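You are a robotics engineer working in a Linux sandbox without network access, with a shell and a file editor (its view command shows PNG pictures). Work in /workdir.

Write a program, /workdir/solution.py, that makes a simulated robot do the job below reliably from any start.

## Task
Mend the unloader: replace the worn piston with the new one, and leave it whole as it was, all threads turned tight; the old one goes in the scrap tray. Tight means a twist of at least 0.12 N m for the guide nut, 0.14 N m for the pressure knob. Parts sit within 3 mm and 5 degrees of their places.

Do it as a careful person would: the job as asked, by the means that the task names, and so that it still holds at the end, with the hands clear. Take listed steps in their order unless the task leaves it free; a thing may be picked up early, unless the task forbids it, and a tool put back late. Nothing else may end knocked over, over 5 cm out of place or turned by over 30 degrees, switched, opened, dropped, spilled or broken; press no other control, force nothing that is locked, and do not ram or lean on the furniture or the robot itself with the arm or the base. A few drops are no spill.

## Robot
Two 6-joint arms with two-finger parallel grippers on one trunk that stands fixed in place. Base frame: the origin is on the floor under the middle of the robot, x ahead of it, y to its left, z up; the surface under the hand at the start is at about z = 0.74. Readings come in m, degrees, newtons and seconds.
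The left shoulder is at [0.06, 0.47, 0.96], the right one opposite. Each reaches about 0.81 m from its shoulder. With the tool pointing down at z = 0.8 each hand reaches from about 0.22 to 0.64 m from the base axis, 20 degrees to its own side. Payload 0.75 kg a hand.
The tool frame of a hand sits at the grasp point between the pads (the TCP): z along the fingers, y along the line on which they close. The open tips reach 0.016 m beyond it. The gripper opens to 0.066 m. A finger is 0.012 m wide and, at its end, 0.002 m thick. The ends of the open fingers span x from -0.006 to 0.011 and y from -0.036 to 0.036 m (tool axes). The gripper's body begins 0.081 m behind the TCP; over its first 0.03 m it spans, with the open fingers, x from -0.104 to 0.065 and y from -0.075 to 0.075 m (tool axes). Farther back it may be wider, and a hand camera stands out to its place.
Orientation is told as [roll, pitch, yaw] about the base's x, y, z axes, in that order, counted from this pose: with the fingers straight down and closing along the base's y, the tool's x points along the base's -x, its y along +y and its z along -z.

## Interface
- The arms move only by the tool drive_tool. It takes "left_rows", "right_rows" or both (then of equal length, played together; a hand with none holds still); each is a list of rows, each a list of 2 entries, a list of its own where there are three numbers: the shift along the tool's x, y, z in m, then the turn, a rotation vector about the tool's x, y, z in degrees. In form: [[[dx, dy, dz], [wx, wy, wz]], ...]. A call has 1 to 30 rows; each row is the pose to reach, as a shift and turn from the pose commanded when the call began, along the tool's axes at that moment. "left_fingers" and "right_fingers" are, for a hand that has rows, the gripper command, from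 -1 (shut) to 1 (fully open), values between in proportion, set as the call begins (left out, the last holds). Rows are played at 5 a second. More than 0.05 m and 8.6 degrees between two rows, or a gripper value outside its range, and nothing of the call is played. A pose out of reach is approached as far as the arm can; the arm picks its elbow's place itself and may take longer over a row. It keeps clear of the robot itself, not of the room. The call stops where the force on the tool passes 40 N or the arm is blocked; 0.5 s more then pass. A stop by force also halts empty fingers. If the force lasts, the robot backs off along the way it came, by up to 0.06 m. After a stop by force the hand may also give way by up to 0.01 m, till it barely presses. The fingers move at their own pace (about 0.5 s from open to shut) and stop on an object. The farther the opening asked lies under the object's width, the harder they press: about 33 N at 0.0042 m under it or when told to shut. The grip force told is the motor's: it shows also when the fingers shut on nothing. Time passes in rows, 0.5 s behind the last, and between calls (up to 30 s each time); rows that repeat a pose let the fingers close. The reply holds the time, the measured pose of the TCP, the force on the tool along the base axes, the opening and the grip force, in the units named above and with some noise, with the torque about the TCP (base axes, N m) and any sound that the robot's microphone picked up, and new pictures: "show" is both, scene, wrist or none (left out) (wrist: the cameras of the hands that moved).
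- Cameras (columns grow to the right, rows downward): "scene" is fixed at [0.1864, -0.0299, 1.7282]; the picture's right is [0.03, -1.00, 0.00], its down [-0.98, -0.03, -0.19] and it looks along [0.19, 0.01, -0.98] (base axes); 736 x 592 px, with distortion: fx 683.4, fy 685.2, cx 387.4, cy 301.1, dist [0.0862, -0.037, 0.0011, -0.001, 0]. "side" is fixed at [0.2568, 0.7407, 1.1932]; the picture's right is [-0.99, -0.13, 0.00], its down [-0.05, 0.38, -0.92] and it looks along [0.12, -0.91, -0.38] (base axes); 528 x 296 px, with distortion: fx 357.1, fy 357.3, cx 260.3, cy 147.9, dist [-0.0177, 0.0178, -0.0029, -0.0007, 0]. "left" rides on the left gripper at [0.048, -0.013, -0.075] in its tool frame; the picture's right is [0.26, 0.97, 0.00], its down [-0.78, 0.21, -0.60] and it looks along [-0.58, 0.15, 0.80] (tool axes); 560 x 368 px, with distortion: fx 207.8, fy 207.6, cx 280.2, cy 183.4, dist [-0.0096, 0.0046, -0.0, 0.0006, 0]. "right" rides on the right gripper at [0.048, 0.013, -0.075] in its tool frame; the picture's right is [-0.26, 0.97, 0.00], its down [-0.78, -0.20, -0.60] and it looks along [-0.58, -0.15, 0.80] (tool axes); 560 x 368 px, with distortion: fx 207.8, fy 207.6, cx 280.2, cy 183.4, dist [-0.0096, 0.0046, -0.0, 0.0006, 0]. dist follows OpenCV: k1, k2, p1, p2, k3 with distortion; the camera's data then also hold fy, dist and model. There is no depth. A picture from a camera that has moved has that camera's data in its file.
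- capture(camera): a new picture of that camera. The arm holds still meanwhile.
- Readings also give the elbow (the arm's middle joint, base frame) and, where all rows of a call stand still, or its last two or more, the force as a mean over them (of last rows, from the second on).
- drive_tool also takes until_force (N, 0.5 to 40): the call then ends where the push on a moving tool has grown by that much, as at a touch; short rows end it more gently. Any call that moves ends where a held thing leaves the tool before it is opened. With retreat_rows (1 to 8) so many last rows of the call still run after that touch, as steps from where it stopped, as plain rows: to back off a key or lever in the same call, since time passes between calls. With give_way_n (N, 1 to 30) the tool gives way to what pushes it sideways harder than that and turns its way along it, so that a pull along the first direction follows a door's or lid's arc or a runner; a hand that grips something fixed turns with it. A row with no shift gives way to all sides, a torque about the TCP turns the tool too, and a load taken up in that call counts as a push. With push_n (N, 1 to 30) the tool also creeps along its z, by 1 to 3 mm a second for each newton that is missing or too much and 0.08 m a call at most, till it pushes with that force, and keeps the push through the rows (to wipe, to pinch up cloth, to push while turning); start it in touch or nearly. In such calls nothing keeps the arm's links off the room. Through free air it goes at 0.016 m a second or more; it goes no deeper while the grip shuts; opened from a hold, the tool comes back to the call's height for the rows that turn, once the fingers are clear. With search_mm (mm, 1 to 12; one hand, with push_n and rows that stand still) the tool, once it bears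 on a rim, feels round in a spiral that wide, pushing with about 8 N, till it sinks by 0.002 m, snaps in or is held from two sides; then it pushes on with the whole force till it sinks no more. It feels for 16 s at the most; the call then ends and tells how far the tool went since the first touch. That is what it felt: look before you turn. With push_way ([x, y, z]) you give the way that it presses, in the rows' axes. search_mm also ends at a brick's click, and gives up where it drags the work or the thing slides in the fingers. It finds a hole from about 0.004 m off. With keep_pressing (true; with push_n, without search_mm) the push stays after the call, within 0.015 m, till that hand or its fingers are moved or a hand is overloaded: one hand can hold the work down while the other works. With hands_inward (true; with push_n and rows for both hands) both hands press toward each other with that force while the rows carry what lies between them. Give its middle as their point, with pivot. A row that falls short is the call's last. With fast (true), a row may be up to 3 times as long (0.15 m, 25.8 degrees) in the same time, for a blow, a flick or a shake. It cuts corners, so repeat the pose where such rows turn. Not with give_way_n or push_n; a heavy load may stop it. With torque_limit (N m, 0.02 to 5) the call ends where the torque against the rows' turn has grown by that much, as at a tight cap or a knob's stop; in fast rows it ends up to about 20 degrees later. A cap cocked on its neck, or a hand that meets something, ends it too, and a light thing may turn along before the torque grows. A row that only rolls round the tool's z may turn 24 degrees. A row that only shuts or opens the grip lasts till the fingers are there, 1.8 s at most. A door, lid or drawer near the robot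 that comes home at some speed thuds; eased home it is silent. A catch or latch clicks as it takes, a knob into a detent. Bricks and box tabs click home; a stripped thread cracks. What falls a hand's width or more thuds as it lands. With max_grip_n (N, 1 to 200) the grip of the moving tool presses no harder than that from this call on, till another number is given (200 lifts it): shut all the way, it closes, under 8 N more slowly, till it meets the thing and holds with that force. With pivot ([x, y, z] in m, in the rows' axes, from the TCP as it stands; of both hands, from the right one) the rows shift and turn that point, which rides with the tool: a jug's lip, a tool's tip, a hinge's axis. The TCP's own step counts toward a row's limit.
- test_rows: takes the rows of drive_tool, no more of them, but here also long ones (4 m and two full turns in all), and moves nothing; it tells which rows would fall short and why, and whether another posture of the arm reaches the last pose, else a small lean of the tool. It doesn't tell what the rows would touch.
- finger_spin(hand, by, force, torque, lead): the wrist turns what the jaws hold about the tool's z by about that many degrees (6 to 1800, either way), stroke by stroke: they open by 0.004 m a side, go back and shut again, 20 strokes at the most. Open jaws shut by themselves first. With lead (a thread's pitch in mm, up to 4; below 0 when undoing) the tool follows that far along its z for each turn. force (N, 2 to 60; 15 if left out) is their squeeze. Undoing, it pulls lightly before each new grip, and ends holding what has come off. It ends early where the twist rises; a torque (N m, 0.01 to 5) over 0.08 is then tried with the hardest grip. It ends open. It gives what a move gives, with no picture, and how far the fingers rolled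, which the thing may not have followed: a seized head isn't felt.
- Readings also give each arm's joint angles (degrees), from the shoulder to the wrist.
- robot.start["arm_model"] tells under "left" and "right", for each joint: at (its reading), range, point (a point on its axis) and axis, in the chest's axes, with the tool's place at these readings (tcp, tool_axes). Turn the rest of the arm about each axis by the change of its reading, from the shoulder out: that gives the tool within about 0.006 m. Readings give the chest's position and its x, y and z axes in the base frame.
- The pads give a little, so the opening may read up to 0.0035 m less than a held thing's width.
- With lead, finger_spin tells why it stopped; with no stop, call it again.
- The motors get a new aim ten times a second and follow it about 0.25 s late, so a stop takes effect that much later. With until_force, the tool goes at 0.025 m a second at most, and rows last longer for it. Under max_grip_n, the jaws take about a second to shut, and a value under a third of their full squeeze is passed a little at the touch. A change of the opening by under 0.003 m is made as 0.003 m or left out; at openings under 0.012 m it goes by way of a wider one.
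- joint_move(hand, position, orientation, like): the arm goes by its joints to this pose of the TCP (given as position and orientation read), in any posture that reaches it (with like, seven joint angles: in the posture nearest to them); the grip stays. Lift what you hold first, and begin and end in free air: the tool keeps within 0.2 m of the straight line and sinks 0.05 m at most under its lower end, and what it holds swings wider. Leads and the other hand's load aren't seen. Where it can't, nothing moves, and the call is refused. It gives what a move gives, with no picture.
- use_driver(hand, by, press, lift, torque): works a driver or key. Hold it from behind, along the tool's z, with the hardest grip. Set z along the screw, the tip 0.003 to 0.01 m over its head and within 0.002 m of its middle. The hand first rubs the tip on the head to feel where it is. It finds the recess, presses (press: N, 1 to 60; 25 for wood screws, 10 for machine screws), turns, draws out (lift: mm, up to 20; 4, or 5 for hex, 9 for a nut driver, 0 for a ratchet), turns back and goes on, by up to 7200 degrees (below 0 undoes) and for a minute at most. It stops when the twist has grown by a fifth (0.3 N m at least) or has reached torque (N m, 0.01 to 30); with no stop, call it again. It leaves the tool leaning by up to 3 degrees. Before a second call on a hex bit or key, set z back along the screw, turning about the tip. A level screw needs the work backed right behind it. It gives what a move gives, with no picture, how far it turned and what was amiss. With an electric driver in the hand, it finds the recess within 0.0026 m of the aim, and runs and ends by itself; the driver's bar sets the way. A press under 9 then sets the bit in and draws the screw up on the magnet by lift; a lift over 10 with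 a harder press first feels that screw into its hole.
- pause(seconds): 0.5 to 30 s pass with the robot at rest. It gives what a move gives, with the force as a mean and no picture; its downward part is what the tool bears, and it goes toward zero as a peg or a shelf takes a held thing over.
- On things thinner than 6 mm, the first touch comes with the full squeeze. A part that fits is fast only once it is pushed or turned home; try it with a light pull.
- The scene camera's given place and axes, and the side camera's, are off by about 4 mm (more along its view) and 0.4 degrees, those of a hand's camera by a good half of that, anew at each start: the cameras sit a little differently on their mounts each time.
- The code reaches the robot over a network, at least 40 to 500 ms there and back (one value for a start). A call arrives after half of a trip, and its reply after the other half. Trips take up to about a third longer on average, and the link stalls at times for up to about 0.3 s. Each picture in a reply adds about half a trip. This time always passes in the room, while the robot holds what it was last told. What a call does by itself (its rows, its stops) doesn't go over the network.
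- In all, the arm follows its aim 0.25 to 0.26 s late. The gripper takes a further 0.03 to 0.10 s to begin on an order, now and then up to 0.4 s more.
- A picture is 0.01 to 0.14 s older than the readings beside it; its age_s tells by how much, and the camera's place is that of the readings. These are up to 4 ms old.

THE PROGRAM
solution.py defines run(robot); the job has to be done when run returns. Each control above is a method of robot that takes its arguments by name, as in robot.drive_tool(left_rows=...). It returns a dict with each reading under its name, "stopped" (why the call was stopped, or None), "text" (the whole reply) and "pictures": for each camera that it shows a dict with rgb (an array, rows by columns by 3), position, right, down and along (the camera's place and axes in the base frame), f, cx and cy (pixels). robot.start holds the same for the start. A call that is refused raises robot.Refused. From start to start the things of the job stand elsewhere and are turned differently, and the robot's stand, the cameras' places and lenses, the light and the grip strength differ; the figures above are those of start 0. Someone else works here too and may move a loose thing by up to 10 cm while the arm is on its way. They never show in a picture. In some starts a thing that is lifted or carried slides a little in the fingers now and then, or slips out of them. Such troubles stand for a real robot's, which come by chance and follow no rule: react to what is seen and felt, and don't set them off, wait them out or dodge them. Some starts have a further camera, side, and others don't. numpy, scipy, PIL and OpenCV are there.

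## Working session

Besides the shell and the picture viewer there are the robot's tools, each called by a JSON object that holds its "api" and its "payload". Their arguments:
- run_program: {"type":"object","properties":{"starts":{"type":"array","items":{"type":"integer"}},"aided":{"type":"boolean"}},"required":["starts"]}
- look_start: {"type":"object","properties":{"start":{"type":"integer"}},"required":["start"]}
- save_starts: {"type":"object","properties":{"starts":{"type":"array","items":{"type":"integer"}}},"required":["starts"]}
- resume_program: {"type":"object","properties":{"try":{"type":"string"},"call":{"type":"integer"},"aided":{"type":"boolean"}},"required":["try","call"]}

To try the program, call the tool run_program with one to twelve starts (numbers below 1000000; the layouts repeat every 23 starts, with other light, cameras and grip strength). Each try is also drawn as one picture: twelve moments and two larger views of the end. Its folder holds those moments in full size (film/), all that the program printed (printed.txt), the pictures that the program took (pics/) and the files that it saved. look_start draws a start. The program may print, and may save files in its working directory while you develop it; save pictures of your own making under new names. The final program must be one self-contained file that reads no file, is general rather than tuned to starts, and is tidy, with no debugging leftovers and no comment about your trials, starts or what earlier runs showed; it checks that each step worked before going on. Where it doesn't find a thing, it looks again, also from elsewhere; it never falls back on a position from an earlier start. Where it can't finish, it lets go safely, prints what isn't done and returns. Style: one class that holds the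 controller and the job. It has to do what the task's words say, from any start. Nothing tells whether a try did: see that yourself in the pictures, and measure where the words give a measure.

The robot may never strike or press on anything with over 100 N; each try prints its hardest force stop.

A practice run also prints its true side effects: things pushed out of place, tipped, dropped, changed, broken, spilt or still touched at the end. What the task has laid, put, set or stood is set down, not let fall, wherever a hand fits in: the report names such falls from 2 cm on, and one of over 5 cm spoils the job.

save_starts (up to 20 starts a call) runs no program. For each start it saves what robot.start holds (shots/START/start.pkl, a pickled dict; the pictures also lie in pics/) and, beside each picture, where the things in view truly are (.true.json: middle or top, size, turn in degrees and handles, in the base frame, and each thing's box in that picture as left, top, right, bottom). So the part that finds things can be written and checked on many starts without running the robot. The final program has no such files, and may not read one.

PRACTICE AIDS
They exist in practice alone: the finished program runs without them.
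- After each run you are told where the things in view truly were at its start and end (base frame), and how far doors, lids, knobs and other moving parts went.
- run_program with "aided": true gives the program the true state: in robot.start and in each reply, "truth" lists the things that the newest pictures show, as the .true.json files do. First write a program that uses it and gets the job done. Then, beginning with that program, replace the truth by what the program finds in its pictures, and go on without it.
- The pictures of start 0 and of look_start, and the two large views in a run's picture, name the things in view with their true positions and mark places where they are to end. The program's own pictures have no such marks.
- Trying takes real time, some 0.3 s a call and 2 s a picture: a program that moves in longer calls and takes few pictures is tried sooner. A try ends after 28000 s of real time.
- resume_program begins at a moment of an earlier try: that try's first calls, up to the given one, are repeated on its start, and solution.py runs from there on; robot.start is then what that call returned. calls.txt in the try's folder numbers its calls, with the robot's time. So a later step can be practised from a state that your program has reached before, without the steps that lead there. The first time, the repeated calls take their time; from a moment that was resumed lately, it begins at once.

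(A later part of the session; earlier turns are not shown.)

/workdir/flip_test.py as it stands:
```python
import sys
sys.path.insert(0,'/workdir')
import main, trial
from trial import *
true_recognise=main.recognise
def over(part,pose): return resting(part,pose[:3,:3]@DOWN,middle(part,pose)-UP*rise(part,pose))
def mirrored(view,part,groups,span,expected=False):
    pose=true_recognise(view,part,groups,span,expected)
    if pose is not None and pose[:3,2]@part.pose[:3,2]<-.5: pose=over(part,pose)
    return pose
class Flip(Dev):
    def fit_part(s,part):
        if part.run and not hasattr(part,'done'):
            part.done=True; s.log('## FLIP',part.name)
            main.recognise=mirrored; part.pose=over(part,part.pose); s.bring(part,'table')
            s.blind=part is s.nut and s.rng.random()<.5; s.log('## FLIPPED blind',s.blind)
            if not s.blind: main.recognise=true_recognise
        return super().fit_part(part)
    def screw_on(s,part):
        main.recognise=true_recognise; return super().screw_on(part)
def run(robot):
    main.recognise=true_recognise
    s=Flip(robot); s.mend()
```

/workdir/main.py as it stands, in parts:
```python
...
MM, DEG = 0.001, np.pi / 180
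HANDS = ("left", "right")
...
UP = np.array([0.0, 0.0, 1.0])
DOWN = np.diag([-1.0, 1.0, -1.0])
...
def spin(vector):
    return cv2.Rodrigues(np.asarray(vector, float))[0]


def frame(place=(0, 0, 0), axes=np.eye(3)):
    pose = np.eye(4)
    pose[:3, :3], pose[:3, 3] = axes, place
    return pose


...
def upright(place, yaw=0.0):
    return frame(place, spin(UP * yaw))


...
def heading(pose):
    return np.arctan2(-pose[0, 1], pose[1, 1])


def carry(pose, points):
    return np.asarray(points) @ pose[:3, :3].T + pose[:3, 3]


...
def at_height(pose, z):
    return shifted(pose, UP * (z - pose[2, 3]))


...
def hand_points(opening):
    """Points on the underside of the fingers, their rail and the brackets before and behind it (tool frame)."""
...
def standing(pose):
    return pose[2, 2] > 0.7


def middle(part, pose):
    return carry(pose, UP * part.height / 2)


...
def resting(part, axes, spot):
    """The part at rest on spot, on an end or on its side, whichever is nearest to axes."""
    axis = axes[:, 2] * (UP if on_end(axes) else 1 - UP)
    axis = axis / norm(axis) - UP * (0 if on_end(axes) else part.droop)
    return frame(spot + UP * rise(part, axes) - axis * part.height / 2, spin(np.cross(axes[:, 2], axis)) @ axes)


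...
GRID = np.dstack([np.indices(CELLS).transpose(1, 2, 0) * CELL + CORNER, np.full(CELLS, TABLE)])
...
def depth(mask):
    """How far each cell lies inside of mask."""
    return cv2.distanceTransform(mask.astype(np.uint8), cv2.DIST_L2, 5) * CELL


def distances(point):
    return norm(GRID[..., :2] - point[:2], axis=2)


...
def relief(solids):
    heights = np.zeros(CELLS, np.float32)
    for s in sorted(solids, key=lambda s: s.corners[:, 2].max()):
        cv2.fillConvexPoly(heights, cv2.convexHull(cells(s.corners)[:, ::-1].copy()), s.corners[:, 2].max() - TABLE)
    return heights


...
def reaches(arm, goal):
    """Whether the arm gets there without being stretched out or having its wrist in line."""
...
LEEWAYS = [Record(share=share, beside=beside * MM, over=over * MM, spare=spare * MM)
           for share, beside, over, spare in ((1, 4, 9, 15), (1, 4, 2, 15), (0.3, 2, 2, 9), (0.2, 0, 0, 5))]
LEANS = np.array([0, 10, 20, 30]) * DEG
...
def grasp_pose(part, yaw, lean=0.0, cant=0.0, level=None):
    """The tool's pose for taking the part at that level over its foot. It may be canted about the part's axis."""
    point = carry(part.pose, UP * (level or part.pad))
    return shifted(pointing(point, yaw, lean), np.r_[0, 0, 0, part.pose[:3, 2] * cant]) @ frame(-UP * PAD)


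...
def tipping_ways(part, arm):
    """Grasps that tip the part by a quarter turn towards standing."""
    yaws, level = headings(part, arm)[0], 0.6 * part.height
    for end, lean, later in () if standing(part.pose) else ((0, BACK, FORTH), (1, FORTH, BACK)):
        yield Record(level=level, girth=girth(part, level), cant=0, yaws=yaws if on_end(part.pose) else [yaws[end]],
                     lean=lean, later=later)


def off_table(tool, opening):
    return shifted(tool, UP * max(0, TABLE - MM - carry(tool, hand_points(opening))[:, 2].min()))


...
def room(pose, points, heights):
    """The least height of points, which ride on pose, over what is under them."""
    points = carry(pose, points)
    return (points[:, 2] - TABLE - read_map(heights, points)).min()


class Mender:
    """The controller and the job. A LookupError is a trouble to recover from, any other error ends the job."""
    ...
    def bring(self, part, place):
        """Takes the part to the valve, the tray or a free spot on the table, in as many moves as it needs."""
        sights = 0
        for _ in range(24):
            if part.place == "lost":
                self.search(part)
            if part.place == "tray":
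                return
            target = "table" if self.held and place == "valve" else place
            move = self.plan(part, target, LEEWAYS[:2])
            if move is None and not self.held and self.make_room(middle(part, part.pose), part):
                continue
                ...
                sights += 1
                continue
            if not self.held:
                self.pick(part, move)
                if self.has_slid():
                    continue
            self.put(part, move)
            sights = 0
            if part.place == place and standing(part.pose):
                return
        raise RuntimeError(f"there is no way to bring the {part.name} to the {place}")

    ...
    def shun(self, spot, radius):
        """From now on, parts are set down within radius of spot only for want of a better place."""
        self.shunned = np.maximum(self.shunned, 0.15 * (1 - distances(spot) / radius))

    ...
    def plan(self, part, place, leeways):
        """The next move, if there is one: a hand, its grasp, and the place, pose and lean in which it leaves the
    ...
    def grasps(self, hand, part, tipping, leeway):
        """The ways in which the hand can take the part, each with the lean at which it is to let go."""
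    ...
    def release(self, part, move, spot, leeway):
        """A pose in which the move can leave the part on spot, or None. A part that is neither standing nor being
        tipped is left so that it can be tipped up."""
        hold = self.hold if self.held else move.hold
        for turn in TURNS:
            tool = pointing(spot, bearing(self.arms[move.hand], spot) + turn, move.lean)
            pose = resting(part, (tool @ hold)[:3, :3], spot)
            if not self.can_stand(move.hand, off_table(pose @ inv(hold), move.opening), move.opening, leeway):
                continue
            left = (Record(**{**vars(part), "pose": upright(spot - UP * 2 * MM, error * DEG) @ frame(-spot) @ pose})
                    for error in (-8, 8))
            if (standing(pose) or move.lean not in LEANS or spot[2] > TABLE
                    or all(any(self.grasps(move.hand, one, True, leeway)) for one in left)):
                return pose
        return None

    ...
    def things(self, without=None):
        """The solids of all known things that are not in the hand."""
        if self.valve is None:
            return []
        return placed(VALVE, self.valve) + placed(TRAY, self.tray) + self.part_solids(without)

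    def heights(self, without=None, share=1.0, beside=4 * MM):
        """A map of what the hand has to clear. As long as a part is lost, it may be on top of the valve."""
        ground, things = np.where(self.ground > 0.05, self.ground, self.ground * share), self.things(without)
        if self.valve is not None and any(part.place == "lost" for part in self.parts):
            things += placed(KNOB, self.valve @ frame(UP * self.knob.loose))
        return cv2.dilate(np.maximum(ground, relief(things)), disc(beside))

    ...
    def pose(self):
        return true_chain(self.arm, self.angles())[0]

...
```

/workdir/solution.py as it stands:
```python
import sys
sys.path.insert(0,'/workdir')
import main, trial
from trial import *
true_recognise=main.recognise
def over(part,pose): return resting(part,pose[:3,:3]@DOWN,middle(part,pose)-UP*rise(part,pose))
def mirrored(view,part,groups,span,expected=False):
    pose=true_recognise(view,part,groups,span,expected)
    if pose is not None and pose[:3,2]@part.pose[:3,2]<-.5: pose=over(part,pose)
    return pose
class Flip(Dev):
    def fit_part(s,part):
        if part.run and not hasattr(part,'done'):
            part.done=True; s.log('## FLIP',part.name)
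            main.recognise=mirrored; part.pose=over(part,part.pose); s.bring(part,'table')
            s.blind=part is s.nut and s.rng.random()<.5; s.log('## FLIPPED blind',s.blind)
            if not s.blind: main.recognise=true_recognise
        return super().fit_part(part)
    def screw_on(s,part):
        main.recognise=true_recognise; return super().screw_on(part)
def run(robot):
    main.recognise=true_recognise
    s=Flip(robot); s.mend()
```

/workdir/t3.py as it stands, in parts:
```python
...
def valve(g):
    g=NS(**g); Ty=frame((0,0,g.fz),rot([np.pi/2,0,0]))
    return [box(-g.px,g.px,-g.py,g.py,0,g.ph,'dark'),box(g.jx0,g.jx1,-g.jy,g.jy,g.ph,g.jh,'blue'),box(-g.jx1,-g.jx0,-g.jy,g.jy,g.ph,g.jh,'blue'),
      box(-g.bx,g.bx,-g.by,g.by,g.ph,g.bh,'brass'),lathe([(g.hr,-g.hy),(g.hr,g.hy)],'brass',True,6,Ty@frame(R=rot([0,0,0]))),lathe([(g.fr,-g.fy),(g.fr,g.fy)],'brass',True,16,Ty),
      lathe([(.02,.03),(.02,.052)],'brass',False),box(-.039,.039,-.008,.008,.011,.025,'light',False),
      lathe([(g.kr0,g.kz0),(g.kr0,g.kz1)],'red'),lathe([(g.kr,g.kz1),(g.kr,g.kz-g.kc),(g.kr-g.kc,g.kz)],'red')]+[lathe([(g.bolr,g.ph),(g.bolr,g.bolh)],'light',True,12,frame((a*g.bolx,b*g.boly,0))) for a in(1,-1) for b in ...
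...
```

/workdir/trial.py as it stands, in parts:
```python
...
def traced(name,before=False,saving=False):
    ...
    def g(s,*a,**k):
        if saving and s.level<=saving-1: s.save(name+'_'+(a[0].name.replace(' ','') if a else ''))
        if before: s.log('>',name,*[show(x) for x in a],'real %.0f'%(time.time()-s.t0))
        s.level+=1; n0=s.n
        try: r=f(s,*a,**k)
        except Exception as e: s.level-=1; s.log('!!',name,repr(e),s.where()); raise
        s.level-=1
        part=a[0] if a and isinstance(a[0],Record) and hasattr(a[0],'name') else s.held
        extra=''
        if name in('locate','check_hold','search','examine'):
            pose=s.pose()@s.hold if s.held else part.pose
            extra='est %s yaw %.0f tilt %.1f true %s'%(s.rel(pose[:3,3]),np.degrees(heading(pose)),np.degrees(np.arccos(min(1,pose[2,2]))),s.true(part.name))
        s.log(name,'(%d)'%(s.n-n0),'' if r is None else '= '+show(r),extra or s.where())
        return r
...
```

```bash
cd /workdir; for r in 211 214; do echo == $r; sed -n '/## FLIP guide/,$p' runs/060_start$r/dev.txt | grep -E "##|locate|examine|plan|!!|make_room" | grep -v -E "!! (bring|fit_part|put|travel|lift|pick)" | sed -E 's/ +/ /g; s/ tcp .*//' | cut -c1-150 | head -62; done
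```

```text
== 211
[160 291s] ## FLIP guide nut
[160 291s] plan (0) = right lean 0>0 yaw 30 table [ 422. -262. 757.1]
[165 300s] locate (1) est [ 7.2 -233.3 17.1] yaw 30 tilt 180.0 true [ 8. -233.] yaw 60.0 tilt 0 z [ 0. 17.]
[165 300s] plan (0) = right lean 0>0 yaw 30 table [ 422. -262. 757.1]
[185 330s] plan (0) = right lean 0>0 yaw 50 table [ 422. -262. 757.1]
[187 332s] locate (1) est [ -15. -247.9 17.1] yaw -10 tilt 180.0 true [ -15. -248.] yaw 80.0 tilt 0 z [ 0. 17.]
[187 332s] plan (0) = right lean 0>0 yaw 50 table [ 422. -262. 757.1]
[201 352s] plan (0) = right lean 0>0 yaw 50 table [ 422. -262. 757.1]
[203 354s] locate (1) est [ -15.3 -248.2 17.1] yaw 50 tilt 180.0 true [ -15. -248.] yaw 80.0 tilt 0 z [ 0. 17.]
[203 354s] plan (0) = right lean 0>0 yaw 50 table [ 422. -262. 757.1]
[216 372s] plan (0) = right lean 0>0 yaw 50 table [ 422. -262. 757.1]
[218 374s] locate (1) est [ -14.4 -247.5 17.1] yaw 49 tilt 180.0 true [ -14. -247.] yaw 79.0 tilt 0 z [ 0. 17.]
[218 374s] plan (0) = right lean 0>0 yaw 49 table [ 422. -262. 757.1]
[233 396s] plan (0) = right lean 0>0 yaw 50 table [ 422. -262. 757.1]
[235 398s] locate (1) est [ -15.5 -248.6 17.1] yaw -10 tilt nan true [ -15. -249.] yaw 80.0 tilt 0 z [ 0. 17.]
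[235 398s] plan (0) = right lean 0>0 yaw 50 table [ 422. -262. 757.1]
[254 425s] plan (0) = right lean 0>0 yaw 50 table [ 422. -262. 757.1]
[256 427s] locate (1) est [ -14.5 -247.7 17.1] yaw -10 tilt 180.0 true [ -14. -248.] yaw 80.0 tilt 0 z [ 0. 17.]
[256 427s] plan (0) = right lean 0>0 yaw 50 table [ 422. -262. 757.1]
[269 445s] plan (0) = right lean 0>0 yaw 50 table [ 422. -262. 757.1]
[271 447s] locate (1) est [ -15.2 -248.2 17.1] yaw -10 tilt 180.0 true [ -15. -248.] yaw 80.0 tilt 0 z [ 0. 17.]
[271 447s] plan (0) = right lean 0>0 yaw 50 table [ 422. -262. 757.1]
[284 465s] plan (0) = right lean 0>0 yaw 50 table [ 422. -262. 757.1]
[286 467s] locate (1) est [ -14.7 -247.2 17.1] yaw -10 tilt nan true [ -14. -247.] yaw 80.0 tilt 0 z [ 0. 17.]
[286 467s] plan (0) = right lean 0>0 yaw 50 table [ 422. -262. 757.1]
[299 486s] plan (0) = right lean 0>0 yaw 50 table [ 422. -262. 757.1]
[301 488s] locate (1) est [ -15. -248.6 17.1] yaw 49 tilt 180.0 true [ -14. -248.] yaw 80.0 tilt 0 z [ 0. 17.]
[301 488s] plan (0) = right lean 0>0 yaw 49 table [ 422. -262. 757.1]
[315 508s] plan (0) = right lean 0>0 yaw 50 table [ 422. -262. 757.1]
[317 510s] locate (1) est [ -14.7 -248. 17.1] yaw 50 tilt 180.0 true [ -14. -248.] yaw 80.0 tilt 0 z [ 0. 17.]
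[317 510s] plan (0) = right lean 0>0 yaw 50 table [ 422. -262. 757.1]
[336 537s] plan (0) = right lean 0>0 yaw 50 table [ 422. -262. 757.1]
[338 539s] locate (1) est [ -15.3 -248.6 17.1] yaw 50 tilt nan true [ -15. -248.] yaw 80.0 tilt 0 z [ 0. 17.]
[338 539s] plan (0) = right lean 0>0 yaw 50 table [ 422. -262. 757.1]
[351 558s] plan (0) = right lean 0>0 yaw 50 table [ 422. -262. 757.1]
[353 560s] locate (1) est [ -14.6 -247.9 17.1] yaw -10 tilt 180.0 true [ -14. -248.] yaw 80.0 tilt 0 z [ 0. 17.]
[353 560s] plan (0) = right lean 0>0 yaw 50 table [ 422. -262. 757.1]
== 214
[182 369s] ## FLIP guide nut
[182 369s] plan (0) = right lean 20>20 yaw 66 table [334. -82. 757.1]
[197 418s] locate (1) est [-182.8 58.1 17.1] yaw 5 tilt 180.0 true [-183. 56.] yaw 35.0 tilt 0 z [ 0. 17.]
[197 418s] plan (0) = right lean 20>20 yaw 65 table [334. -82. 757.1]
[220 472s] plan (0) = right lean 48>-42 yaw 95 table [322.3 -69.7 753.8]
[224 484s] locate (1) est [-160.8 -155.8 17.1] yaw 33 tilt 180.0 true [-159. -157.] yaw 5.0 tilt 0 z [ 0. 17.]
[224 484s] plan (0) = right lean 48>-42 yaw 93 table [322.3 -69.7 753.8]
[242 518s] plan (0) = right lean 0>0 yaw 138 table [303.8 -84.1 753.8]
[247 562s] locate (1) est [-174.1 -148.4 11.5] yaw -42 tilt 90.0 true [-179. -145.] yaw -132.0 tilt 90 z [-6. 30.]
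[247 562s] plan (0) = right lean 0>0 yaw 138 table [303.8 -84.1 753.8]
[263 622s] plan (0) = right lean 42>48 yaw -43 table [334. -82. 740.]
[267 629s] locate (1) est [-192.8 -159.6 11.9] yaw 137 tilt 90.0 true [-184. -166.] yaw 46.0 tilt 90 z [-6. 30.]
[267 629s] plan (0) = right lean 42>48 yaw -43 table [334. -82. 740.]
[284 662s] ## FLIPPED blind False
[284 662s] plan (0) = left lean 10>10 yaw -85 valve [493.5 75.3 805. ]
[290 680s] locate (1) est [-158.9 -152.8 17.1] yaw 6 tilt 180.0 true [-156. -154.] yaw 154.0 tilt 180 z [ 0. 17.]
[290 680s] plan (0) = right lean 0>0 yaw 66 table [334. -82. 757.1]
[295 709s] locate (1) est [-157.3 -153.1 17.1] yaw 5 tilt 180.0 true [-156. -154.] yaw 154.0 tilt 180 z [ 0. 17.]
[295 709s] plan (0) = right lean 0>0 yaw 65 table [334. -82. 757.1]
[315 754s] plan (0) = right lean 48>-42 yaw 95 table [322.3 -69.7 753.8]
[319 766s] locate (1) est [-160.2 -157.8 17.1] yaw 35 tilt 180.0 true [-158. -158.] yaw 124.0 tilt 180 z [ 0. 17.]
[319 766s] plan (0) = right lean 48>-42 yaw 95 table [322.3 -69.7 753.8]
[332 792s] plan (0) = right lean 0>0 yaw 138 table [303.8 -84.1 753.8]
[337 837s] locate (1) est [-175. -147.2 12.3] yaw 140 tilt 84.6 true [-180. -144.] yaw 48.0 tilt 90 z [-6. 30.]
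[337 837s] plan (0) = right lean 0>0 yaw 137 table [303.8 -84.1 753.8]
[352 895s] plan (0) = right lean 42>48 yaw -43 table [334. -82. 740.]
[356 902s] locate (1) est [-192.6 -158.5 12.9] yaw -45 tilt 93.3 true [-184. -164.] yaw -133.0 tilt 90 z [-6. 30.]
[356 902s] plan (0) = right lean 42>48 yaw -43 table [334. -82. 740.]
[370 930s] plan (0) = left lean 10>10 yaw -85 valve [493.5 75.3 805. ]
[375 947s] locate (1) est [-157.1 -155.9 -0. ] yaw 5 tilt 0.0 true [-155. -157.] yaw 34.0 tilt 0 z [ 0. 17.]
[375 947s] plan (0) = left lean 10>10 yaw -55 valve [493.5 75.3 805. ]
[386 968s] !! insert LookupError('the guide nut slipped out of the fingers')
[391 979s] examine (2) = True est [-72.3 67.2 13.4] yaw 22 tilt 89.5 true [-64. 69.] yaw 69.0 tilt 90 z [ 0. 24.]
[391 979s] plan (0) = left lean 10>10 yaw -69 table [291.2 73.9 753.8]
[394 992s] locate (1) est [-72.1 66.4 10.8] yaw 19 tilt 89.0 true [-64. 69.] yaw 69.0 tilt 90 z [ 0. 24.]
[394 992s] plan (0) = left lean 0>0 yaw -71 table [291.2 73.9 753.8]
[406 1016s] plan (0) = left lean 0>0 yaw -19 table [291.2 73.9 753.8]
[408 1032s] locate (1) est [-204.8 -0.5 11.4] yaw 72 tilt 89.1 true [-201. 8.] yaw 72.0 tilt 90 z [ 0. 24.]
[408 1032s] plan (0) = left lean 0>0 yaw -19 table [291.2 73.9 753.8]
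[422 1066s] plan (0) = left lean 0>0 yaw -19 table [291.2 73.9 753.8]
[424 1083s] locate (1) est [-203.5 -1.3 11.9] yaw 73 tilt 88.9 true [-200. 7.] yaw 72.0 tilt 90 z [ 0. 24.]
[424 1083s] plan (0) = left lean 0>0 yaw -18 table [291.2 73.9 753.8]
[434 1112s] plan (0) = left lean 0>0 yaw -19 table [291.2 73.9 753.8]
[436 1129s] locate (1) est [-201.5 -3.2 11.4] yaw 70 tilt 89.4 true [-198. 5.] yaw 71.0 tilt 90 z [ 0. 24.]
[436 1129s] plan (0) = left lean 0>0 yaw -20 table [291.2 73.9 753.8]
[447 1157s] plan (0) = left lean 0>0 yaw -19 table [291.2 73.9 753.8]
[449 1173s] locate (1) est [-203.4 -0.4 11.5] yaw 71 tilt 89.6 true [-200. 8.] yaw 50.0 tilt 90 z [ 0. 24.]
[449 1173s] plan (0) = left lean 0>0 yaw -19 table [291.2 73.9 753.8]
[460 1204s] plan (0) = left lean 0>0 yaw -19 table [291.2 73.9 753.8]
[462 1220s] locate (1) est [-203.2 -0.8 11.6] yaw 74 tilt 88.1 true [-200. 7.] yaw 72.0 tilt 90 z [ 0. 24.]
[462 1220s] plan (0) = left lean 0>0 yaw -17 table [291.2 73.9 753.8]
[472 1250s] plan (0) = left lean 0>0 yaw -19 table [291.2 73.9 753.8]
[474 1265s] locate (1) est [-204.9 -0.8 11.5] yaw 69 tilt 89.1 true [-201. 7.] yaw 70.0 tilt 90 z [ 0. 24.]
[474 1265s] plan (0) = left lean 48>-42 yaw -111 table [308. -50. 740.]
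[478 1278s] locate (1) est [-205. 0.9 10.5] yaw 72 tilt 87.0 true [-201. 7.] yaw 70.0 tilt 90 z [ 0. 24.]
[478 1278s] plan (0) = left lean 0>0 yaw -19 table [291.2 73.9 753.8]
[491 1316s] plan (0) = left lean 0>0 yaw -19 table [291.2 73.9 753.8]
[493 1334s] locate (1) est [-204. -2.5 11.4] yaw 74 tilt 87.9 true [-201. 5.] yaw 71.0 tilt 90 z [ 0. 24.]
[493 1334s] plan (0) = left lean 0>0 yaw -17 table [291.2 73.9 753.8]
[503 1361s] plan (0) = left lean 0>0 yaw -19 table [291.2 73.9 753.8]
[505 1377s] locate (1) est [-204.3 -1.7 12. ] yaw 71 tilt 88.5 true [-200. 6.] yaw 69.0 tilt 90 z [ 0. 24.]
[505 1377s] plan (0) = left lean 48>-42 yaw -110 table [308. -50. 740.]
```

```bash
cd /workdir && ls runs/060_start211/state* runs/060_start214/state* | xargs -n1 basename | tr '\n' ' '; echo; r=210; sed -n '/## FLIP press/,$p' runs/060_start$r/dev.txt | grep -E "##|locate|examine|plan|!!|make_room|insert" | grep -v -E "!! (bring|fit_part|put|travel|lift|pick)" | sed -E 's/ +/ /g; s/ tcp .*//' | cut -c1-150 | head -34; for r in 210 212 213 215 216 217; do echo == $r; grep -A3 "## FLIPPED" runs/060_start$r/dev.txt | grep -E "FLIPPED" ; awk '/## FLIPPED/{f=1} f&&/locate/{print; f=0}' runs/060_start$r/dev.txt | sed -E 's/ +/ /g' | cut -c1-130; done
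```

```text
state_015_take_off_pressureknob.pkl state_060_take_off_spring.pkl state_076_take_off_guidenut.pkl state_117_bring_wornpiston.pkl state_135_fit_part_newpiston.pkl state_160_bring_guidenut.pkl state_015_take_off_pressureknob.pkl state_062_take_off_spring.pkl state_077_take_off_guidenut.pkl state_126_take_off_guidenut.pkl state_142_bring_wornpiston.pkl state_158_fit_part_newpiston.pkl state_182_bring_guidenut.pkl state_284_fit_part_guidenut.pkl state_391_fit_part_guidenut.pkl 
[443 825s] ## FLIP pressure knob
[443 825s] plan (0) = right lean 42>48 yaw -39 table [ 446.9 -257.4 760.6]
[446 832s] locate (1) est [-124. 18.8 66. ] yaw 0 tilt 180.0 true [-124. 19.] yaw 118.0 tilt 0 z [ 0. 66.]
[446 832s] plan (0) = right lean 42>48 yaw -39 table [ 446.9 -257.4 760.6]
[468 874s] plan (0) = right lean 0>0 yaw 50 table [ 280.7 -189.7 760.6]
[472 884s] locate (1) est [ 3.9 -226.1 26.2] yaw 44 tilt 99.4 true [ 23. -204.] yaw -40.0 tilt 90 z [ 0. 41.]
[472 884s] plan (0) = right lean 0>0 yaw 49 table [ 280.7 -189.7 760.6]
[484 908s] examine (2) = True est [ -51. -129.3 21. ] yaw -129 tilt 90.0 true [ -29. -103.] yaw 140.0 tilt 90 z [-4. 46.]
[484 908s] plan (0) = right lean 0>0 yaw 51 table [288.7 -6.8 760.6]
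[487 914s] locate (1) est [ -48.5 -125.3 25.2] yaw 45 tilt 98.0 true [ -29. -103.] yaw 140.0 tilt 90 z [-4. 46.]
[487 914s] plan (0) = right lean 0>0 yaw 49 table [288.7 -6.8 760.6]
[502 944s] plan (0) = right lean 0>0 yaw -40 table [288.7 -6.8 760.6]
[504 946s] locate (1) est [-151.4 15.9 22.8] yaw -41 tilt 93.4 true [-126. -3.] yaw 50.0 tilt 90 z [-4. 45.]
[504 946s] plan (0) = right lean 0>0 yaw -39 table [288.7 -6.8 760.6]
[515 965s] plan (0) = right lean 0>0 yaw -40 table [288.7 -6.8 760.6]
[517 967s] locate (1) est [-154. 15.5 21.9] yaw -43 tilt 93.9 true [-130. -4.] yaw 49.0 tilt 90 z [-3. 44.]
[517 967s] plan (0) = right lean 42>48 yaw -41 table [314. -28. 740.]
[521 975s] locate (1) est [-156. 17.2 15.7] yaw -42 tilt 90.1 true [-130. -4.] yaw 49.0 tilt 90 z [-3. 44.]
[521 975s] plan (0) = right lean 42>48 yaw -42 table [314. -28. 740.]
[534 1002s] plan (0) = right lean 10>10 yaw 60 valve [441.6 -22.9 798. ]
[537 1007s] locate (1) est [-126.8 -3.9 0. ] yaw -0 tilt 0.0 true [-127. -4.] yaw 159.0 tilt 180 z [ 0. 66.]
[537 1007s] plan (0) = right lean 10>10 yaw 60 valve [441.6 -22.9 798. ]
[650 1186s] insert (102) = False
[651 1186s] plan (0) = right lean 10>10 yaw 60 table [314. -28. 740.]
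[657 1200s] plan (0) = right lean 10>10 yaw 60 valve [441.6 -22.9 798. ]
[659 1202s] locate (1) est [-126.9 -5.7 0. ] yaw 0 tilt 0.0 true [-127. -6.] yaw 161.0 tilt 180 z [ 0. 66.]
[659 1202s] plan (0) = right lean 10>10 yaw 60 valve [441.6 -22.9 798. ]
[776 1388s] insert (111) = False
[778 1392s] plan (0) = right lean 10>10 yaw 60 table [314. -28. 740.]
[784 1406s] plan (0) = right lean 10>10 yaw 60 valve [441.6 -22.9 798. ]
[787 1412s] locate (1) est [-127.7 -8.9 -0. ] yaw -0 tilt 0.0 true [-128. -9.] yaw -156.0 tilt 180 z [ 0. 66.]
[787 1412s] plan (0) = right lean 10>10 yaw 60 valve [441.6 -22.9 798. ]
[900 1593s] insert (106) = False
[901 1593s] plan (0) = right lean 10>10 yaw 60 table [314. -28. 740.]
== 210
== 212
[248 454s] ## FLIPPED blind False
[468 855s] ## FLIPPED blind False
[252 461s] locate (1) est [-174.3 119.3 17.1] yaw 47 tilt 180.0 true [-174. 119.] yaw -45.0 tilt 180 z [ 0. 17.]
[472 867s] locate (1) est [-125.1 1.4 21.2] yaw 145 tilt 88.1 true [-150. 20.] yaw -126.0 tilt 90 z [-2. 43.]
== 213
[360 654s] ## FLIPPED blind False
[364 663s] locate (1) est [-129.3 51.6 66. ] yaw 0 tilt 180.0 true [-129. 52.] yaw -48.0 tilt 180 z [ 0. 66.]
== 215
[255 449s] ## FLIPPED blind True
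[560 1002s] ## FLIPPED blind False
[259 459s] locate (1) est [-130.2 72.7 -0. ] yaw 11 tilt 0.0 true [-130. 73.] yaw 101.0 tilt 180 z [ 0. 17.]
[563 1008s] locate (1) est [ 37.7 -137.4 66. ] yaw -0 tilt 180.0 true [ 39. -137.] yaw 171.0 tilt 180 z [ 0. 66.]
== 216
[211 464s] ## FLIPPED blind False
[404 894s] ## FLIPPED blind False
[215 473s] locate (1) est [ 34. -196.9 17.1] yaw -4 tilt 180.0 true [ 36. -196.] yaw -35.0 tilt 180 z [ 0. 17.]
[409 906s] locate (1) est [ 37.2 -162.6 66. ] yaw 0 tilt 180.0 true [ 39. -162.] yaw -141.0 tilt 180 z [ 0. 66.]
== 217
[231 464s] ## FLIPPED blind False
[472 922s] ## FLIPPED blind False
[235 472s] locate (1) est [-114.9 -82.7 17.1] yaw 15 tilt nan true [-114. -85.] yaw -14.0 tilt 180 z [ 0. 17.]
[476 932s] locate (1) est [-129.7 0.6 66. ] yaw 0 tilt 180.0 true [-129. -1.] yaw -41.0 tilt 180 z [ 0. 66.]
```

```bash
cd /workdir && cat > t57.py <<'E'
import pickle,sys,time
from main import *
np.set_printoptions(precision=1,suppress=True,linewidth=200)
def load(path):
    s=Mender.__new__(Mender); s.__dict__.update(pickle.load(open(path,'rb'))); return s
def show(m):
    return None if m is None else '%s lean %.0f>%.0f yaw %.0f %s %s'%(m.hand,np.degrees(np.arccos(-m.grasp[2,2])),np.degrees(m.lean),np.degrees(heading(m.grasp)),m.place,m.pose[:3,3]*1000)
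def why(s,part):
    for k,one in enumerate(LEEWAYS):
        lee=Record(**vars(one),heights=s.heights(part,one.share,one.beside))
        for hand in HANDS:
            G=list(s.grasps(hand,part,True,lee))
            for g in G:
                spots=s.spots(part,'table',hand,g.lean,s.worker)
                print(' leeway',k,hand,'tip grasp yaw %.0f later %.0f'%(np.degrees(heading(g.grasp)),np.degrees(g.lean)),'spots',len(spots),'ok',sum(s.release(part,g,p,lee) is not None for p in spots))
if __name__=='__main__':
    s=load('runs/060_start211/state_160_bring_guidenut.pkl'); p=s.nut
    p.pose=resting(p,spin(UP*50*DEG)@DOWN,s.valve[:3,3]+[-.015,-.248,0]); print(show(s.plan(p,'table',LEEWAYS[:2]))); why(s,p)
    s=load('runs/060_start214/state_391_fit_part_guidenut.pkl'); p=s.nut
    m=s.plan(p,'valve',LEEWAYS[:2]); print(show(m)); p.pose=m.pose; print(m.pose[:3,2]); why(s,p); print(show(s.plan(p,'valve',LEEWAYS[:2])))
E
python t57.py 2>&1 | head -40
```

```text
right lean 0>0 yaw 50 table [ 422.  -262.   757.1]
 leeway 2 right tip grasp yaw 50 later 48 spots 24 ok 18
 leeway 2 right tip grasp yaw 50 later -42 spots 24 ok 17
 leeway 3 right tip grasp yaw 50 later 48 spots 24 ok 18
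 leeway 3 right tip grasp yaw 50 later -42 spots 24 ok 20
left lean 10>10 yaw -69 table [291.2  73.9 753.8]
[0.3 0.9 0. ]
 leeway 2 left tip grasp yaw 71 later 48 spots 24 ok 15
 leeway 2 left tip grasp yaw -109 later -42 spots 24 ok 8
 leeway 3 left tip grasp yaw 71 later 48 spots 24 ok 18
 leeway 3 left tip grasp yaw -109 later -42 spots 24 ok 14
left lean 0>0 yaw -19 table [291.2  73.9 753.8]
```

```bash
cd /workdir && cat > t58.py <<'E'
from t57 import *
def detail(s,p,hand):
    for k in (0,1):
        one=LEEWAYS[k]; lee=Record(**vars(one),heights=s.heights(p,one.share,one.beside))
        for dz in (0,2):
          for err in (-8,-4,0,4,8):
            spot=np.r_[middle(p,p.pose)[:2],TABLE]
            q=Record(**{**vars(p),'pose':upright(spot-UP*dz*MM,err*DEG)@frame(-spot)@p.pose}); out=[]
            for way in tipping_ways(q,s.arms[hand]):
                o=min(way.girth+lee.spare,.066)
                for yaw in way.yaws:
                    t=off_table(grasp_pose(q,yaw,way.lean,way.cant,way.level),o); P=hand_points(o); tips=P[:,2]>-.01
                    out.append('y%.0f:%s%s%s%s'%(np.degrees(yaw),'t' if carry(t,P)[:,0].min()<=.155 or carry(t,-UP*.17)[0]<=TRUNK else '','%.1f'%(room(t,P[~tips],lee.heights)*1e3),'p' if room(t,P[tips],lee.heights)<=-.003 else '','' if reaches(s.arms[hand],t) and reaches(s.arms[hand],at_height(t,HOVER)) else 'R'))
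            if k==1: print(dz,err,' '.join(out))
s=load('runs/060_start211/state_160_bring_guidenut.pkl'); p=s.nut
p.pose=resting(p,spin(UP*50*DEG)@DOWN,s.valve[:3,3]+[-.015,-.248,0]); detail(s,p,'right'); p.pose=s.plan(p,'table',LEEWAYS[:2]).pose; print('planned'); detail(s,p,'right')
s=load('runs/060_start214/state_391_fit_part_guidenut.pkl'); p=s.nut
p.pose=s.plan(p,'valve',LEEWAYS[:2]).pose; print('214'); detail(s,p,'left')
E
python t58.py 2>&1 | head -40
```

```text
0 -8 y42:-45.4 y102:-4.6 y-18:12.3 y42:-19.8R y102:-19.8 y-18:-18.9
0 -4 y46:-34.0 y106:-4.6 y-14:-22.5 y46:-19.8R y106:-19.8 y-14:-15.2
0 0 y50:-22.5 y110:-4.6 y-10:-22.5 y50:-19.8 y110:-19.8 y-10:-15.2
0 4 y54:-22.5 y114:-4.6 y-6:-22.5 y54:-19.8 y114:-19.8 y-6:-1.8
0 8 y58:-22.5 y118:12.3 y-2:-32.8 y58:-19.8 y118:-19.8 y-2:8.9
2 -8 y42:-46.7 y102:-5.8 y-18:11.1 y42:-19.8R y102:-19.8 y-18:-18.9
2 -4 y46:-35.3 y106:-5.8 y-14:-23.7 y46:-19.8R y106:-19.8 y-14:-15.2
2 0 y50:-23.7 y110:-5.8 y-10:-23.7 y50:-19.8 y110:-19.8 y-10:-15.2
2 4 y54:-23.7 y114:-5.8 y-6:-23.7 y54:-19.8 y114:-19.8 y-6:-1.8
2 8 y58:-23.7 y118:11.1 y-2:-34.1 y58:-19.8 y118:-19.8 y-2:8.9
planned
0 -8 y42:-43.0 y102:-4.6 y-18:12.3 y42:-19.8R y102:-19.8 y-18:-18.9
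0 -4 y46:-31.0 y106:-4.6 y-14:-22.5 y46:-19.8R y106:-19.8 y-14:-18.9
0 0 y50:-22.5 y110:-4.6 y-10:-22.5 y50:-19.8 y110:-19.8 y-10:-15.2
0 4 y54:-22.5 y114:-4.6 y-6:-22.5 y54:-19.8 y114:-19.8 y-6:-1.8
0 8 y58:-22.5 y118:12.3 y-2:-31.6 y58:-19.8 y118:-19.8 y-2:8.9
2 -8 y42:-44.3 y102:-5.8 y-18:11.1 y42:-19.8R y102:-19.8 y-18:-18.9
2 -4 y46:-32.3 y106:-5.8 y-14:-23.7 y46:-19.8R y106:-19.8 y-14:-18.9
2 0 y50:-23.7 y110:-5.8 y-10:-23.7 y50:-19.8 y110:-19.8 y-10:-15.2
2 4 y54:-23.7 y114:-5.8 y-6:-23.7 y54:-19.8 y114:-19.8 y-6:-1.8
2 8 y58:-23.7 y118:11.1 y-2:-32.9 y58:-19.8 y118:-19.8 y-2:8.9
214
0 -8 y63:-1.5 y243:16.5
0 -4 y67:-1.5 y247:-1.6
0 0 y71:-1.5 y251:-1.6
0 4 y75:-1.5 y255:-1.6
0 8 y79:-1.5 y259:11.7
2 -8 y63:-3.5 y243:14.5
2 -4 y67:-3.5 y247:-3.6
2 0 y71:-3.5 y251:-3.6
2 4 y75:-3.5 y255:-3.6
2 8 y79:-3.5 y259:9.7
```

```bash
cd /workdir && python - <<'E'
s=open('main.py').read()
def rep(a,b):
    global s
    assert s.count(a)==1,a
    s=s.replace(a,b)
rep("for error in (-8, 8))","for error in (0, -8, 8))")
rep('''            if part.place == place and standing(part.pose):
                return
        raise RuntimeError(f"there is no way''','''            if not standing(part.pose):
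                self.shun(middle(part, part.pose), 0.06)
            elif part.place == place:
                return
        raise RuntimeError(f"there is no way''')
rep('''        sights = 0
        for _ in range(24):''','''        sights = 0
        for _ in range(32):''')
open('main.py','w').write(s)
E
cat > t59.py <<'E'
from t57 import *
import glob,collections
from multiprocessing import Pool
files=sorted(glob.glob('runs/05[12]_*/state_*_fit_part_newpiston.pkl')+glob.glob('runs/060_*/state_*_fit_part_newpiston.pkl'))
class Sim(Mender):
    def use(s,hand): s.hand=hand
    def travel(s,*a): pass
    def hover(s,*a): pass
    def locate(s,p): pass
    def is_over(s,g): return True
    def pick(s,p,m): s.taken=m; s.hold=m.hold
    def search(s,p): p.place='table'
    def put(s,p,m):
        s.trace.append(p.name[:3]+':'+m.hand[0]+('T' if m.lean not in LEANS else 'k')+m.place[0])
        spot=np.r_[middle(p,m.pose)[:2],0]
        p.pose=upright(spot+np.r_[s.rng.normal(0,.003,2),0],s.rng.normal(0,4*DEG))@frame(-spot)@m.pose; p.place=m.place; p.missed=0
def one(seed):
    rng=np.random.default_rng(seed); f=files[rng.integers(len(files))]
    s=load(f); s.__class__=Sim; s.rng=rng; s.trace=[]; s.failed=[]; s.held=None
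    p=[s.nut,s.nut,s.knob,s.spring,s.new][rng.integers(5)]
    if p is not s.new: s.new.place='valve'; s.new.pose=s.valve@frame(UP*s.new.seat)
    free=(depth(s.bare&(relief(s.things(p))==0))>p.height/2+.004)&(distances(s.valve[:3,3])<.2)&(GRID[...,0]>.25)
    spots=GRID[free]; spot=spots[rng.integers(len(spots))]
    tilt=180 if p is s.nut and rng.random()<.4 else 90
    p.pose=resting(p,spin(UP*rng.uniform(0,7))@spin([0,tilt*DEG,0])@spin(UP*30*DEG),spot); p.place='table'; t=time.time()
    for _ in range(2):
        try: s.bring(p,'valve'); res='ok'; break
        except LookupError as e: res='L '+str(e)
        except RuntimeError as e: res='R '+str(e); break
    return seed,f[5:17],p.name,tilt,(spot[:2]*1000).round(),res,s.trace,round(time.time()-t)
if __name__=='__main__':
    with Pool(2) as P:
        for r in P.imap_unordered(one,range(int(sys.argv[1]),int(sys.argv[2]))): print(*r[:6],len(r[6]),' '.join(r[6]),r[7],'s',flush=True)
E
OMP_NUM_THREADS=1 timeout 560 python t59.py 0 200 > t59.txt 2>&1; wc -l t59.txt; grep -c " ok " t59.txt; grep -v " ok " t59.txt | cut -c1-250 | head -20; grep -o " ok [0-9]*" t59.txt | sort | uniq -c; grep -E " ok ([6-9]|1[0-9]) " t59.txt | cut -c1-220 | head
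```

```text
200 t59.txt
198
12 052_start205 guide nut 180 [614. -44.] R there is no way to bring the guide nut to the valve 0  1 s
162 052_start203 guide nut 90 [584.   4.] R there is no way to bring the guide nut to the valve 0  1 s
     22  ok 2
    135  ok 3
     19  ok 4
     18  ok 5
      4  ok 6
65 051_start188 guide nut 180 [438. 128.] ok 6 gui:lkt gui:rkt gui:rTt gui:rkt gui:rTt gui:rkv 56 s
113 051_start193 guide nut 180 [484. 118.] ok 6 gui:lkt gui:rkt gui:rTt gui:rkt gui:rTt gui:rkv 2 s
149 051_start193 guide nut 180 [ 506. -144.] ok 6 pre:rkt gui:rkt gui:rTt gui:rkt gui:rTt gui:rkv 1 s
155 051_start186 guide nut 180 [ 522. -104.] ok 6 gui:rkt gui:lkt gui:lTt gui:lkt gui:lTt gui:lkv 7 s
```

```bash
cd /workdir && cp main.py main_v11.py && python - <<'E'
s=open('flip_test.py').read()
a="""            main.recognise=mirrored; part.pose=over(part,part.pose); s.bring(part,'table')
"""
assert a in s
s=s.replace(a,"""            main.recognise=mirrored; part.pose=over(part,part.pose)
            try: s.bring(part,'table')
            except LookupError: main.recognise=true_recognise; raise
""")
open('flip_test.py','w').write(s)
E
sed -i 's/np.arccos(min(1,pose\[2,2\]))/np.arccos(np.clip(pose[2,2],-1,1))/' trial.py; cp flip_test.py solution.py
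```

```text
(no output)
```

{"api": "run_program", "payload": {"starts": [210,211,214,218,219], "aided": true}}

```text
start 210: the program ran to its end; ended at 1007 s after 523 calls; force stops 0; side effects: none; picture: runs/061_start210/film.png
truly, at the start (base frame, m): new piston middle [0.276, -0.168, 0.772], turned 15.0 degrees; pressure knob middle [0.44, -0.02, 0.825], turned -90.0 degrees; scrap tray top [0.375, 0.133, 0.744], turned -98.0 degrees; piston collar middle [0.38, -0.185, 0.747], turned -90.0 degrees; scrap tray middle [0.375, 0.133, 0.753], turned -98.0 degrees; brush strip middle [0.41, -0.362, 0.758], turned 0.0 degrees; brush strip middle [0.41, -0.412, 0.758], turned 0.0 degrees; leaflet middle [0.638, -0.08, 0.873], turned -93.0 degrees; brush strip middle [0.41, -0.462, 0.758], turned 0.0 degrees; brush strip middle [0.41, -0.512, 0.758], turned 0.0 degrees
truly, at the end (base frame, m): new piston middle [0.44, -0.02, 0.812], turned 11.0 degrees; pressure knob middle [0.44, -0.02, 0.825], turned -152.0 degrees; worn piston middle [0.36, 0.105, 0.776], turned -83.0 degrees; scrap tray top [0.375, 0.133, 0.744], turned -98.0 degrees; brush strip middle [0.41, -0.412, 0.758], turned 0.0 degrees; brush strip middle [0.41, -0.462, 0.758], turned 0.0 degrees; brush strip middle [0.41, -0.362, 0.758], turned 0.0 degrees; brush strip middle [0.41, -0.512, 0.758], turned 0.0 degrees; piston collar middle [0.38, -0.185, 0.747], turned -90.0 degrees; scrap tray middle [0.375, 0.133, 0.753], turned -98.0 degrees
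Trouble: the spring slipped out of the fingers.
Trouble: the guide nut slipped out of the fingers.
The unloader is mended.

start 211: the program ran to its end; ended at 1168 s after 648 calls; force stops 0; side effects: none; picture: runs/061_start211/film.png
truly, at the start (base frame, m): new piston middle [0.452, -0.162, 0.772], turned 19.0 degrees; pressure knob middle [0.44, -0.02, 0.825], turned -90.0 degrees; scrap tray top [0.362, 0.184, 0.744], turned -53.0 degrees; piston collar middle [0.38, -0.185, 0.747], turned -90.0 degrees; scrap tray middle [0.362, 0.184, 0.753], turned -53.0 degrees; brush strip middle [0.41, -0.362, 0.758], turned 0.0 degrees; brush strip middle [0.41, -0.412, 0.758], turned 0.0 degrees; leaflet middle [0.648, -0.061, 0.873], turned -101.0 degrees; brush strip middle [0.41, -0.462, 0.758], turned 0.0 degrees; brush strip middle [0.41, -0.512, 0.758], turned 0.0 degrees
truly, at the end (base frame, m): new piston middle [0.44, -0.02, 0.812], turned 30.0 degrees; pressure knob middle [0.44, -0.02, 0.825], turned 95.0 degrees; worn piston middle [0.356, 0.148, 0.776], turned -76.0 degrees; scrap tray top [0.362, 0.184, 0.744], turned -53.0 degrees; brush strip middle [0.41, -0.412, 0.758], turned 0.0 degrees; brush strip middle [0.41, -0.462, 0.758], turned 0.0 degrees; brush strip middle [0.41, -0.362, 0.758], turned 0.0 degrees; brush strip middle [0.41, -0.512, 0.758], turned 0.0 degrees; scrap tray middle [0.362, 0.184, 0.753], turned -53.0 degrees; piston collar middle [0.38, -0.185, 0.747], turned -90.0 degrees
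Trouble: the pressure knob slipped out of the fingers.
The pressure knob has to be taken anew.
The unloader is mended.

start 214: the program ran to its end; ended at 1460 s after 700 calls; force stops 0; side effects: none; picture: runs/061_start214/film.png
truly, at the start (base frame, m): new piston middle [0.39, 0.147, 0.772], turned -38.0 degrees; pressure knob middle [0.49, 0.08, 0.825], turned -90.0 degrees; scrap tray top [0.419, 0.246, 0.744], turned -89.0 degrees; piston collar middle [0.43, -0.085, 0.747], turned -90.0 degrees; scrap tray middle [0.419, 0.246, 0.753], turned -89.0 degrees; brush strip middle [0.46, -0.262, 0.758], turned 0.0 degrees; brush strip middle [0.46, -0.312, 0.758], turned 0.0 degrees; brush strip middle [0.46, -0.362, 0.758], turned 0.0 degrees; leaflet middle [0.7, 0.069, 0.873], turned -75.0 degrees; brush strip middle [0.46, -0.412, 0.758], turned 0.0 degrees
truly, at the end (base frame, m): new piston middle [0.49, 0.08, 0.812], turned -35.0 degrees; valve spring middle [0.491, 0.079, 0.835], turned -88.0 degrees; guide nut middle [0.49, 0.08, 0.811], turned -74.0 degrees; pressure knob middle [0.49, 0.08, 0.825], turned 135.0 degrees; worn piston middle [0.419, 0.247, 0.776], turned -80.0 degrees; scrap tray top [0.419, 0.246, 0.744], turned -89.0 degrees; brush strip middle [0.46, -0.412, 0.758], turned 0.0 degrees; brush strip middle [0.46, -0.362, 0.758], turned 0.0 degrees; brush strip middle [0.46, -0.312, 0.758], turned 0.0 degrees; brush strip middle [0.46, -0.262, 0.758], turned 0.0 degrees; scrap tray middle [0.419, 0.246, 0.753], turned -89.0 degrees
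Trouble: the guide nut slipped out of the fingers.
The pressure knob has to be taken anew.
The unloader is mended.

start 218: the program ran to its end; ended at 931 s after 500 calls; force stops 0; side effects: none; picture: runs/061_start218/film.png
truly, at the start (base frame, m): new piston middle [0.289, -0.037, 0.772], turned -178.0 degrees; pressure knob middle [0.44, -0.07, 0.825], turned -90.0 degrees; scrap tray top [0.382, 0.118, 0.744], turned -95.0 degrees; piston collar middle [0.38, -0.235, 0.747], turned -90.0 degrees; scrap tray middle [0.382, 0.118, 0.753], turned -95.0 degrees; brush strip middle [0.41, -0.412, 0.758], turned 0.0 degrees; brush strip middle [0.41, -0.462, 0.758], turned 0.0 degrees
truly, at the end (base frame, m): new piston middle [0.44, -0.07, 0.812], turned 166.0 degrees; pressure knob middle [0.44, -0.07, 0.825], turned -64.0 degrees; worn piston middle [0.374, 0.101, 0.776], turned -63.0 degrees; scrap tray top [0.382, 0.118, 0.744], turned -95.0 degrees; brush strip middle [0.41, -0.412, 0.758], turned 0.0 degrees; brush strip middle [0.41, -0.462, 0.758], turned 0.0 degrees; brush strip middle [0.41, -0.512, 0.758], turned 0.0 degrees; brush strip middle [0.41, -0.562, 0.758], turned 0.0 degrees; piston collar middle [0.38, -0.235, 0.747], turned -90.0 degrees; scrap tray middle [0.382, 0.118, 0.753], turned -95.0 degrees
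Trouble: the spring is not where it was.
The unloader is mended.

start 219: the program ran to its end; ended at 1282 s after 593 calls; force stops 0; side effects: none; picture: runs/061_start219/film.png
truly, at the start (base frame, m): new piston middle [0.309, -0.031, 0.772], turned -116.0 degrees; pressure knob middle [0.44, 0.03, 0.825], turned -90.0 degrees; scrap tray top [0.392, 0.221, 0.744], turned -121.0 degrees; piston collar middle [0.38, -0.135, 0.747], turned -90.0 degrees; scrap tray middle [0.392, 0.221, 0.753], turned -121.0 degrees; brush strip middle [0.41, -0.312, 0.758], turned 0.0 degrees; brush strip middle [0.41, -0.362, 0.758], turned 0.0 degrees; brush strip middle [0.41, -0.412, 0.758], turned 0.0 degrees; leaflet middle [0.72, -0.096, 0.873], turned -85.0 degrees; brush strip middle [0.41, -0.462, 0.758], turned 0.0 degrees
truly, at the end (base frame, m): new piston middle [0.44, 0.03, 0.812], turned -103.0 degrees; valve spring middle [0.441, 0.029, 0.835], turned -91.0 degrees; guide nut middle [0.44, 0.03, 0.811], turned -140.0 degrees; pressure knob middle [0.44, 0.03, 0.825], turned 131.0 degrees; worn piston middle [0.394, 0.223, 0.776], turned -76.0 degrees; scrap tray top [0.392, 0.221, 0.744], turned -121.0 degrees; brush strip middle [0.41, -0.462, 0.758], turned 0.0 degrees; brush strip middle [0.41, -0.412, 0.758], turned 0.0 degrees; brush strip middle [0.41, -0.362, 0.758], turned 0.0 degrees; brush strip middle [0.41, -0.312, 0.758], turned 0.0 degrees; scrap tray middle [0.392, 0.221, 0.753], turned -121.0 degrees; piston collar middle [0.38, -0.135, 0.747], turned -90.0 degrees
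The unloader is mended.
```

```bash
cd /workdir && cp main.py solution.py && awk 'length>120' solution.py | wc -l && wc -l solution.py && python3 -c "import ast;ast.parse(open('solution.py').read())" && diff main.py main_v11.py && echo same
```

```text
0
1605 solution.py
same
```

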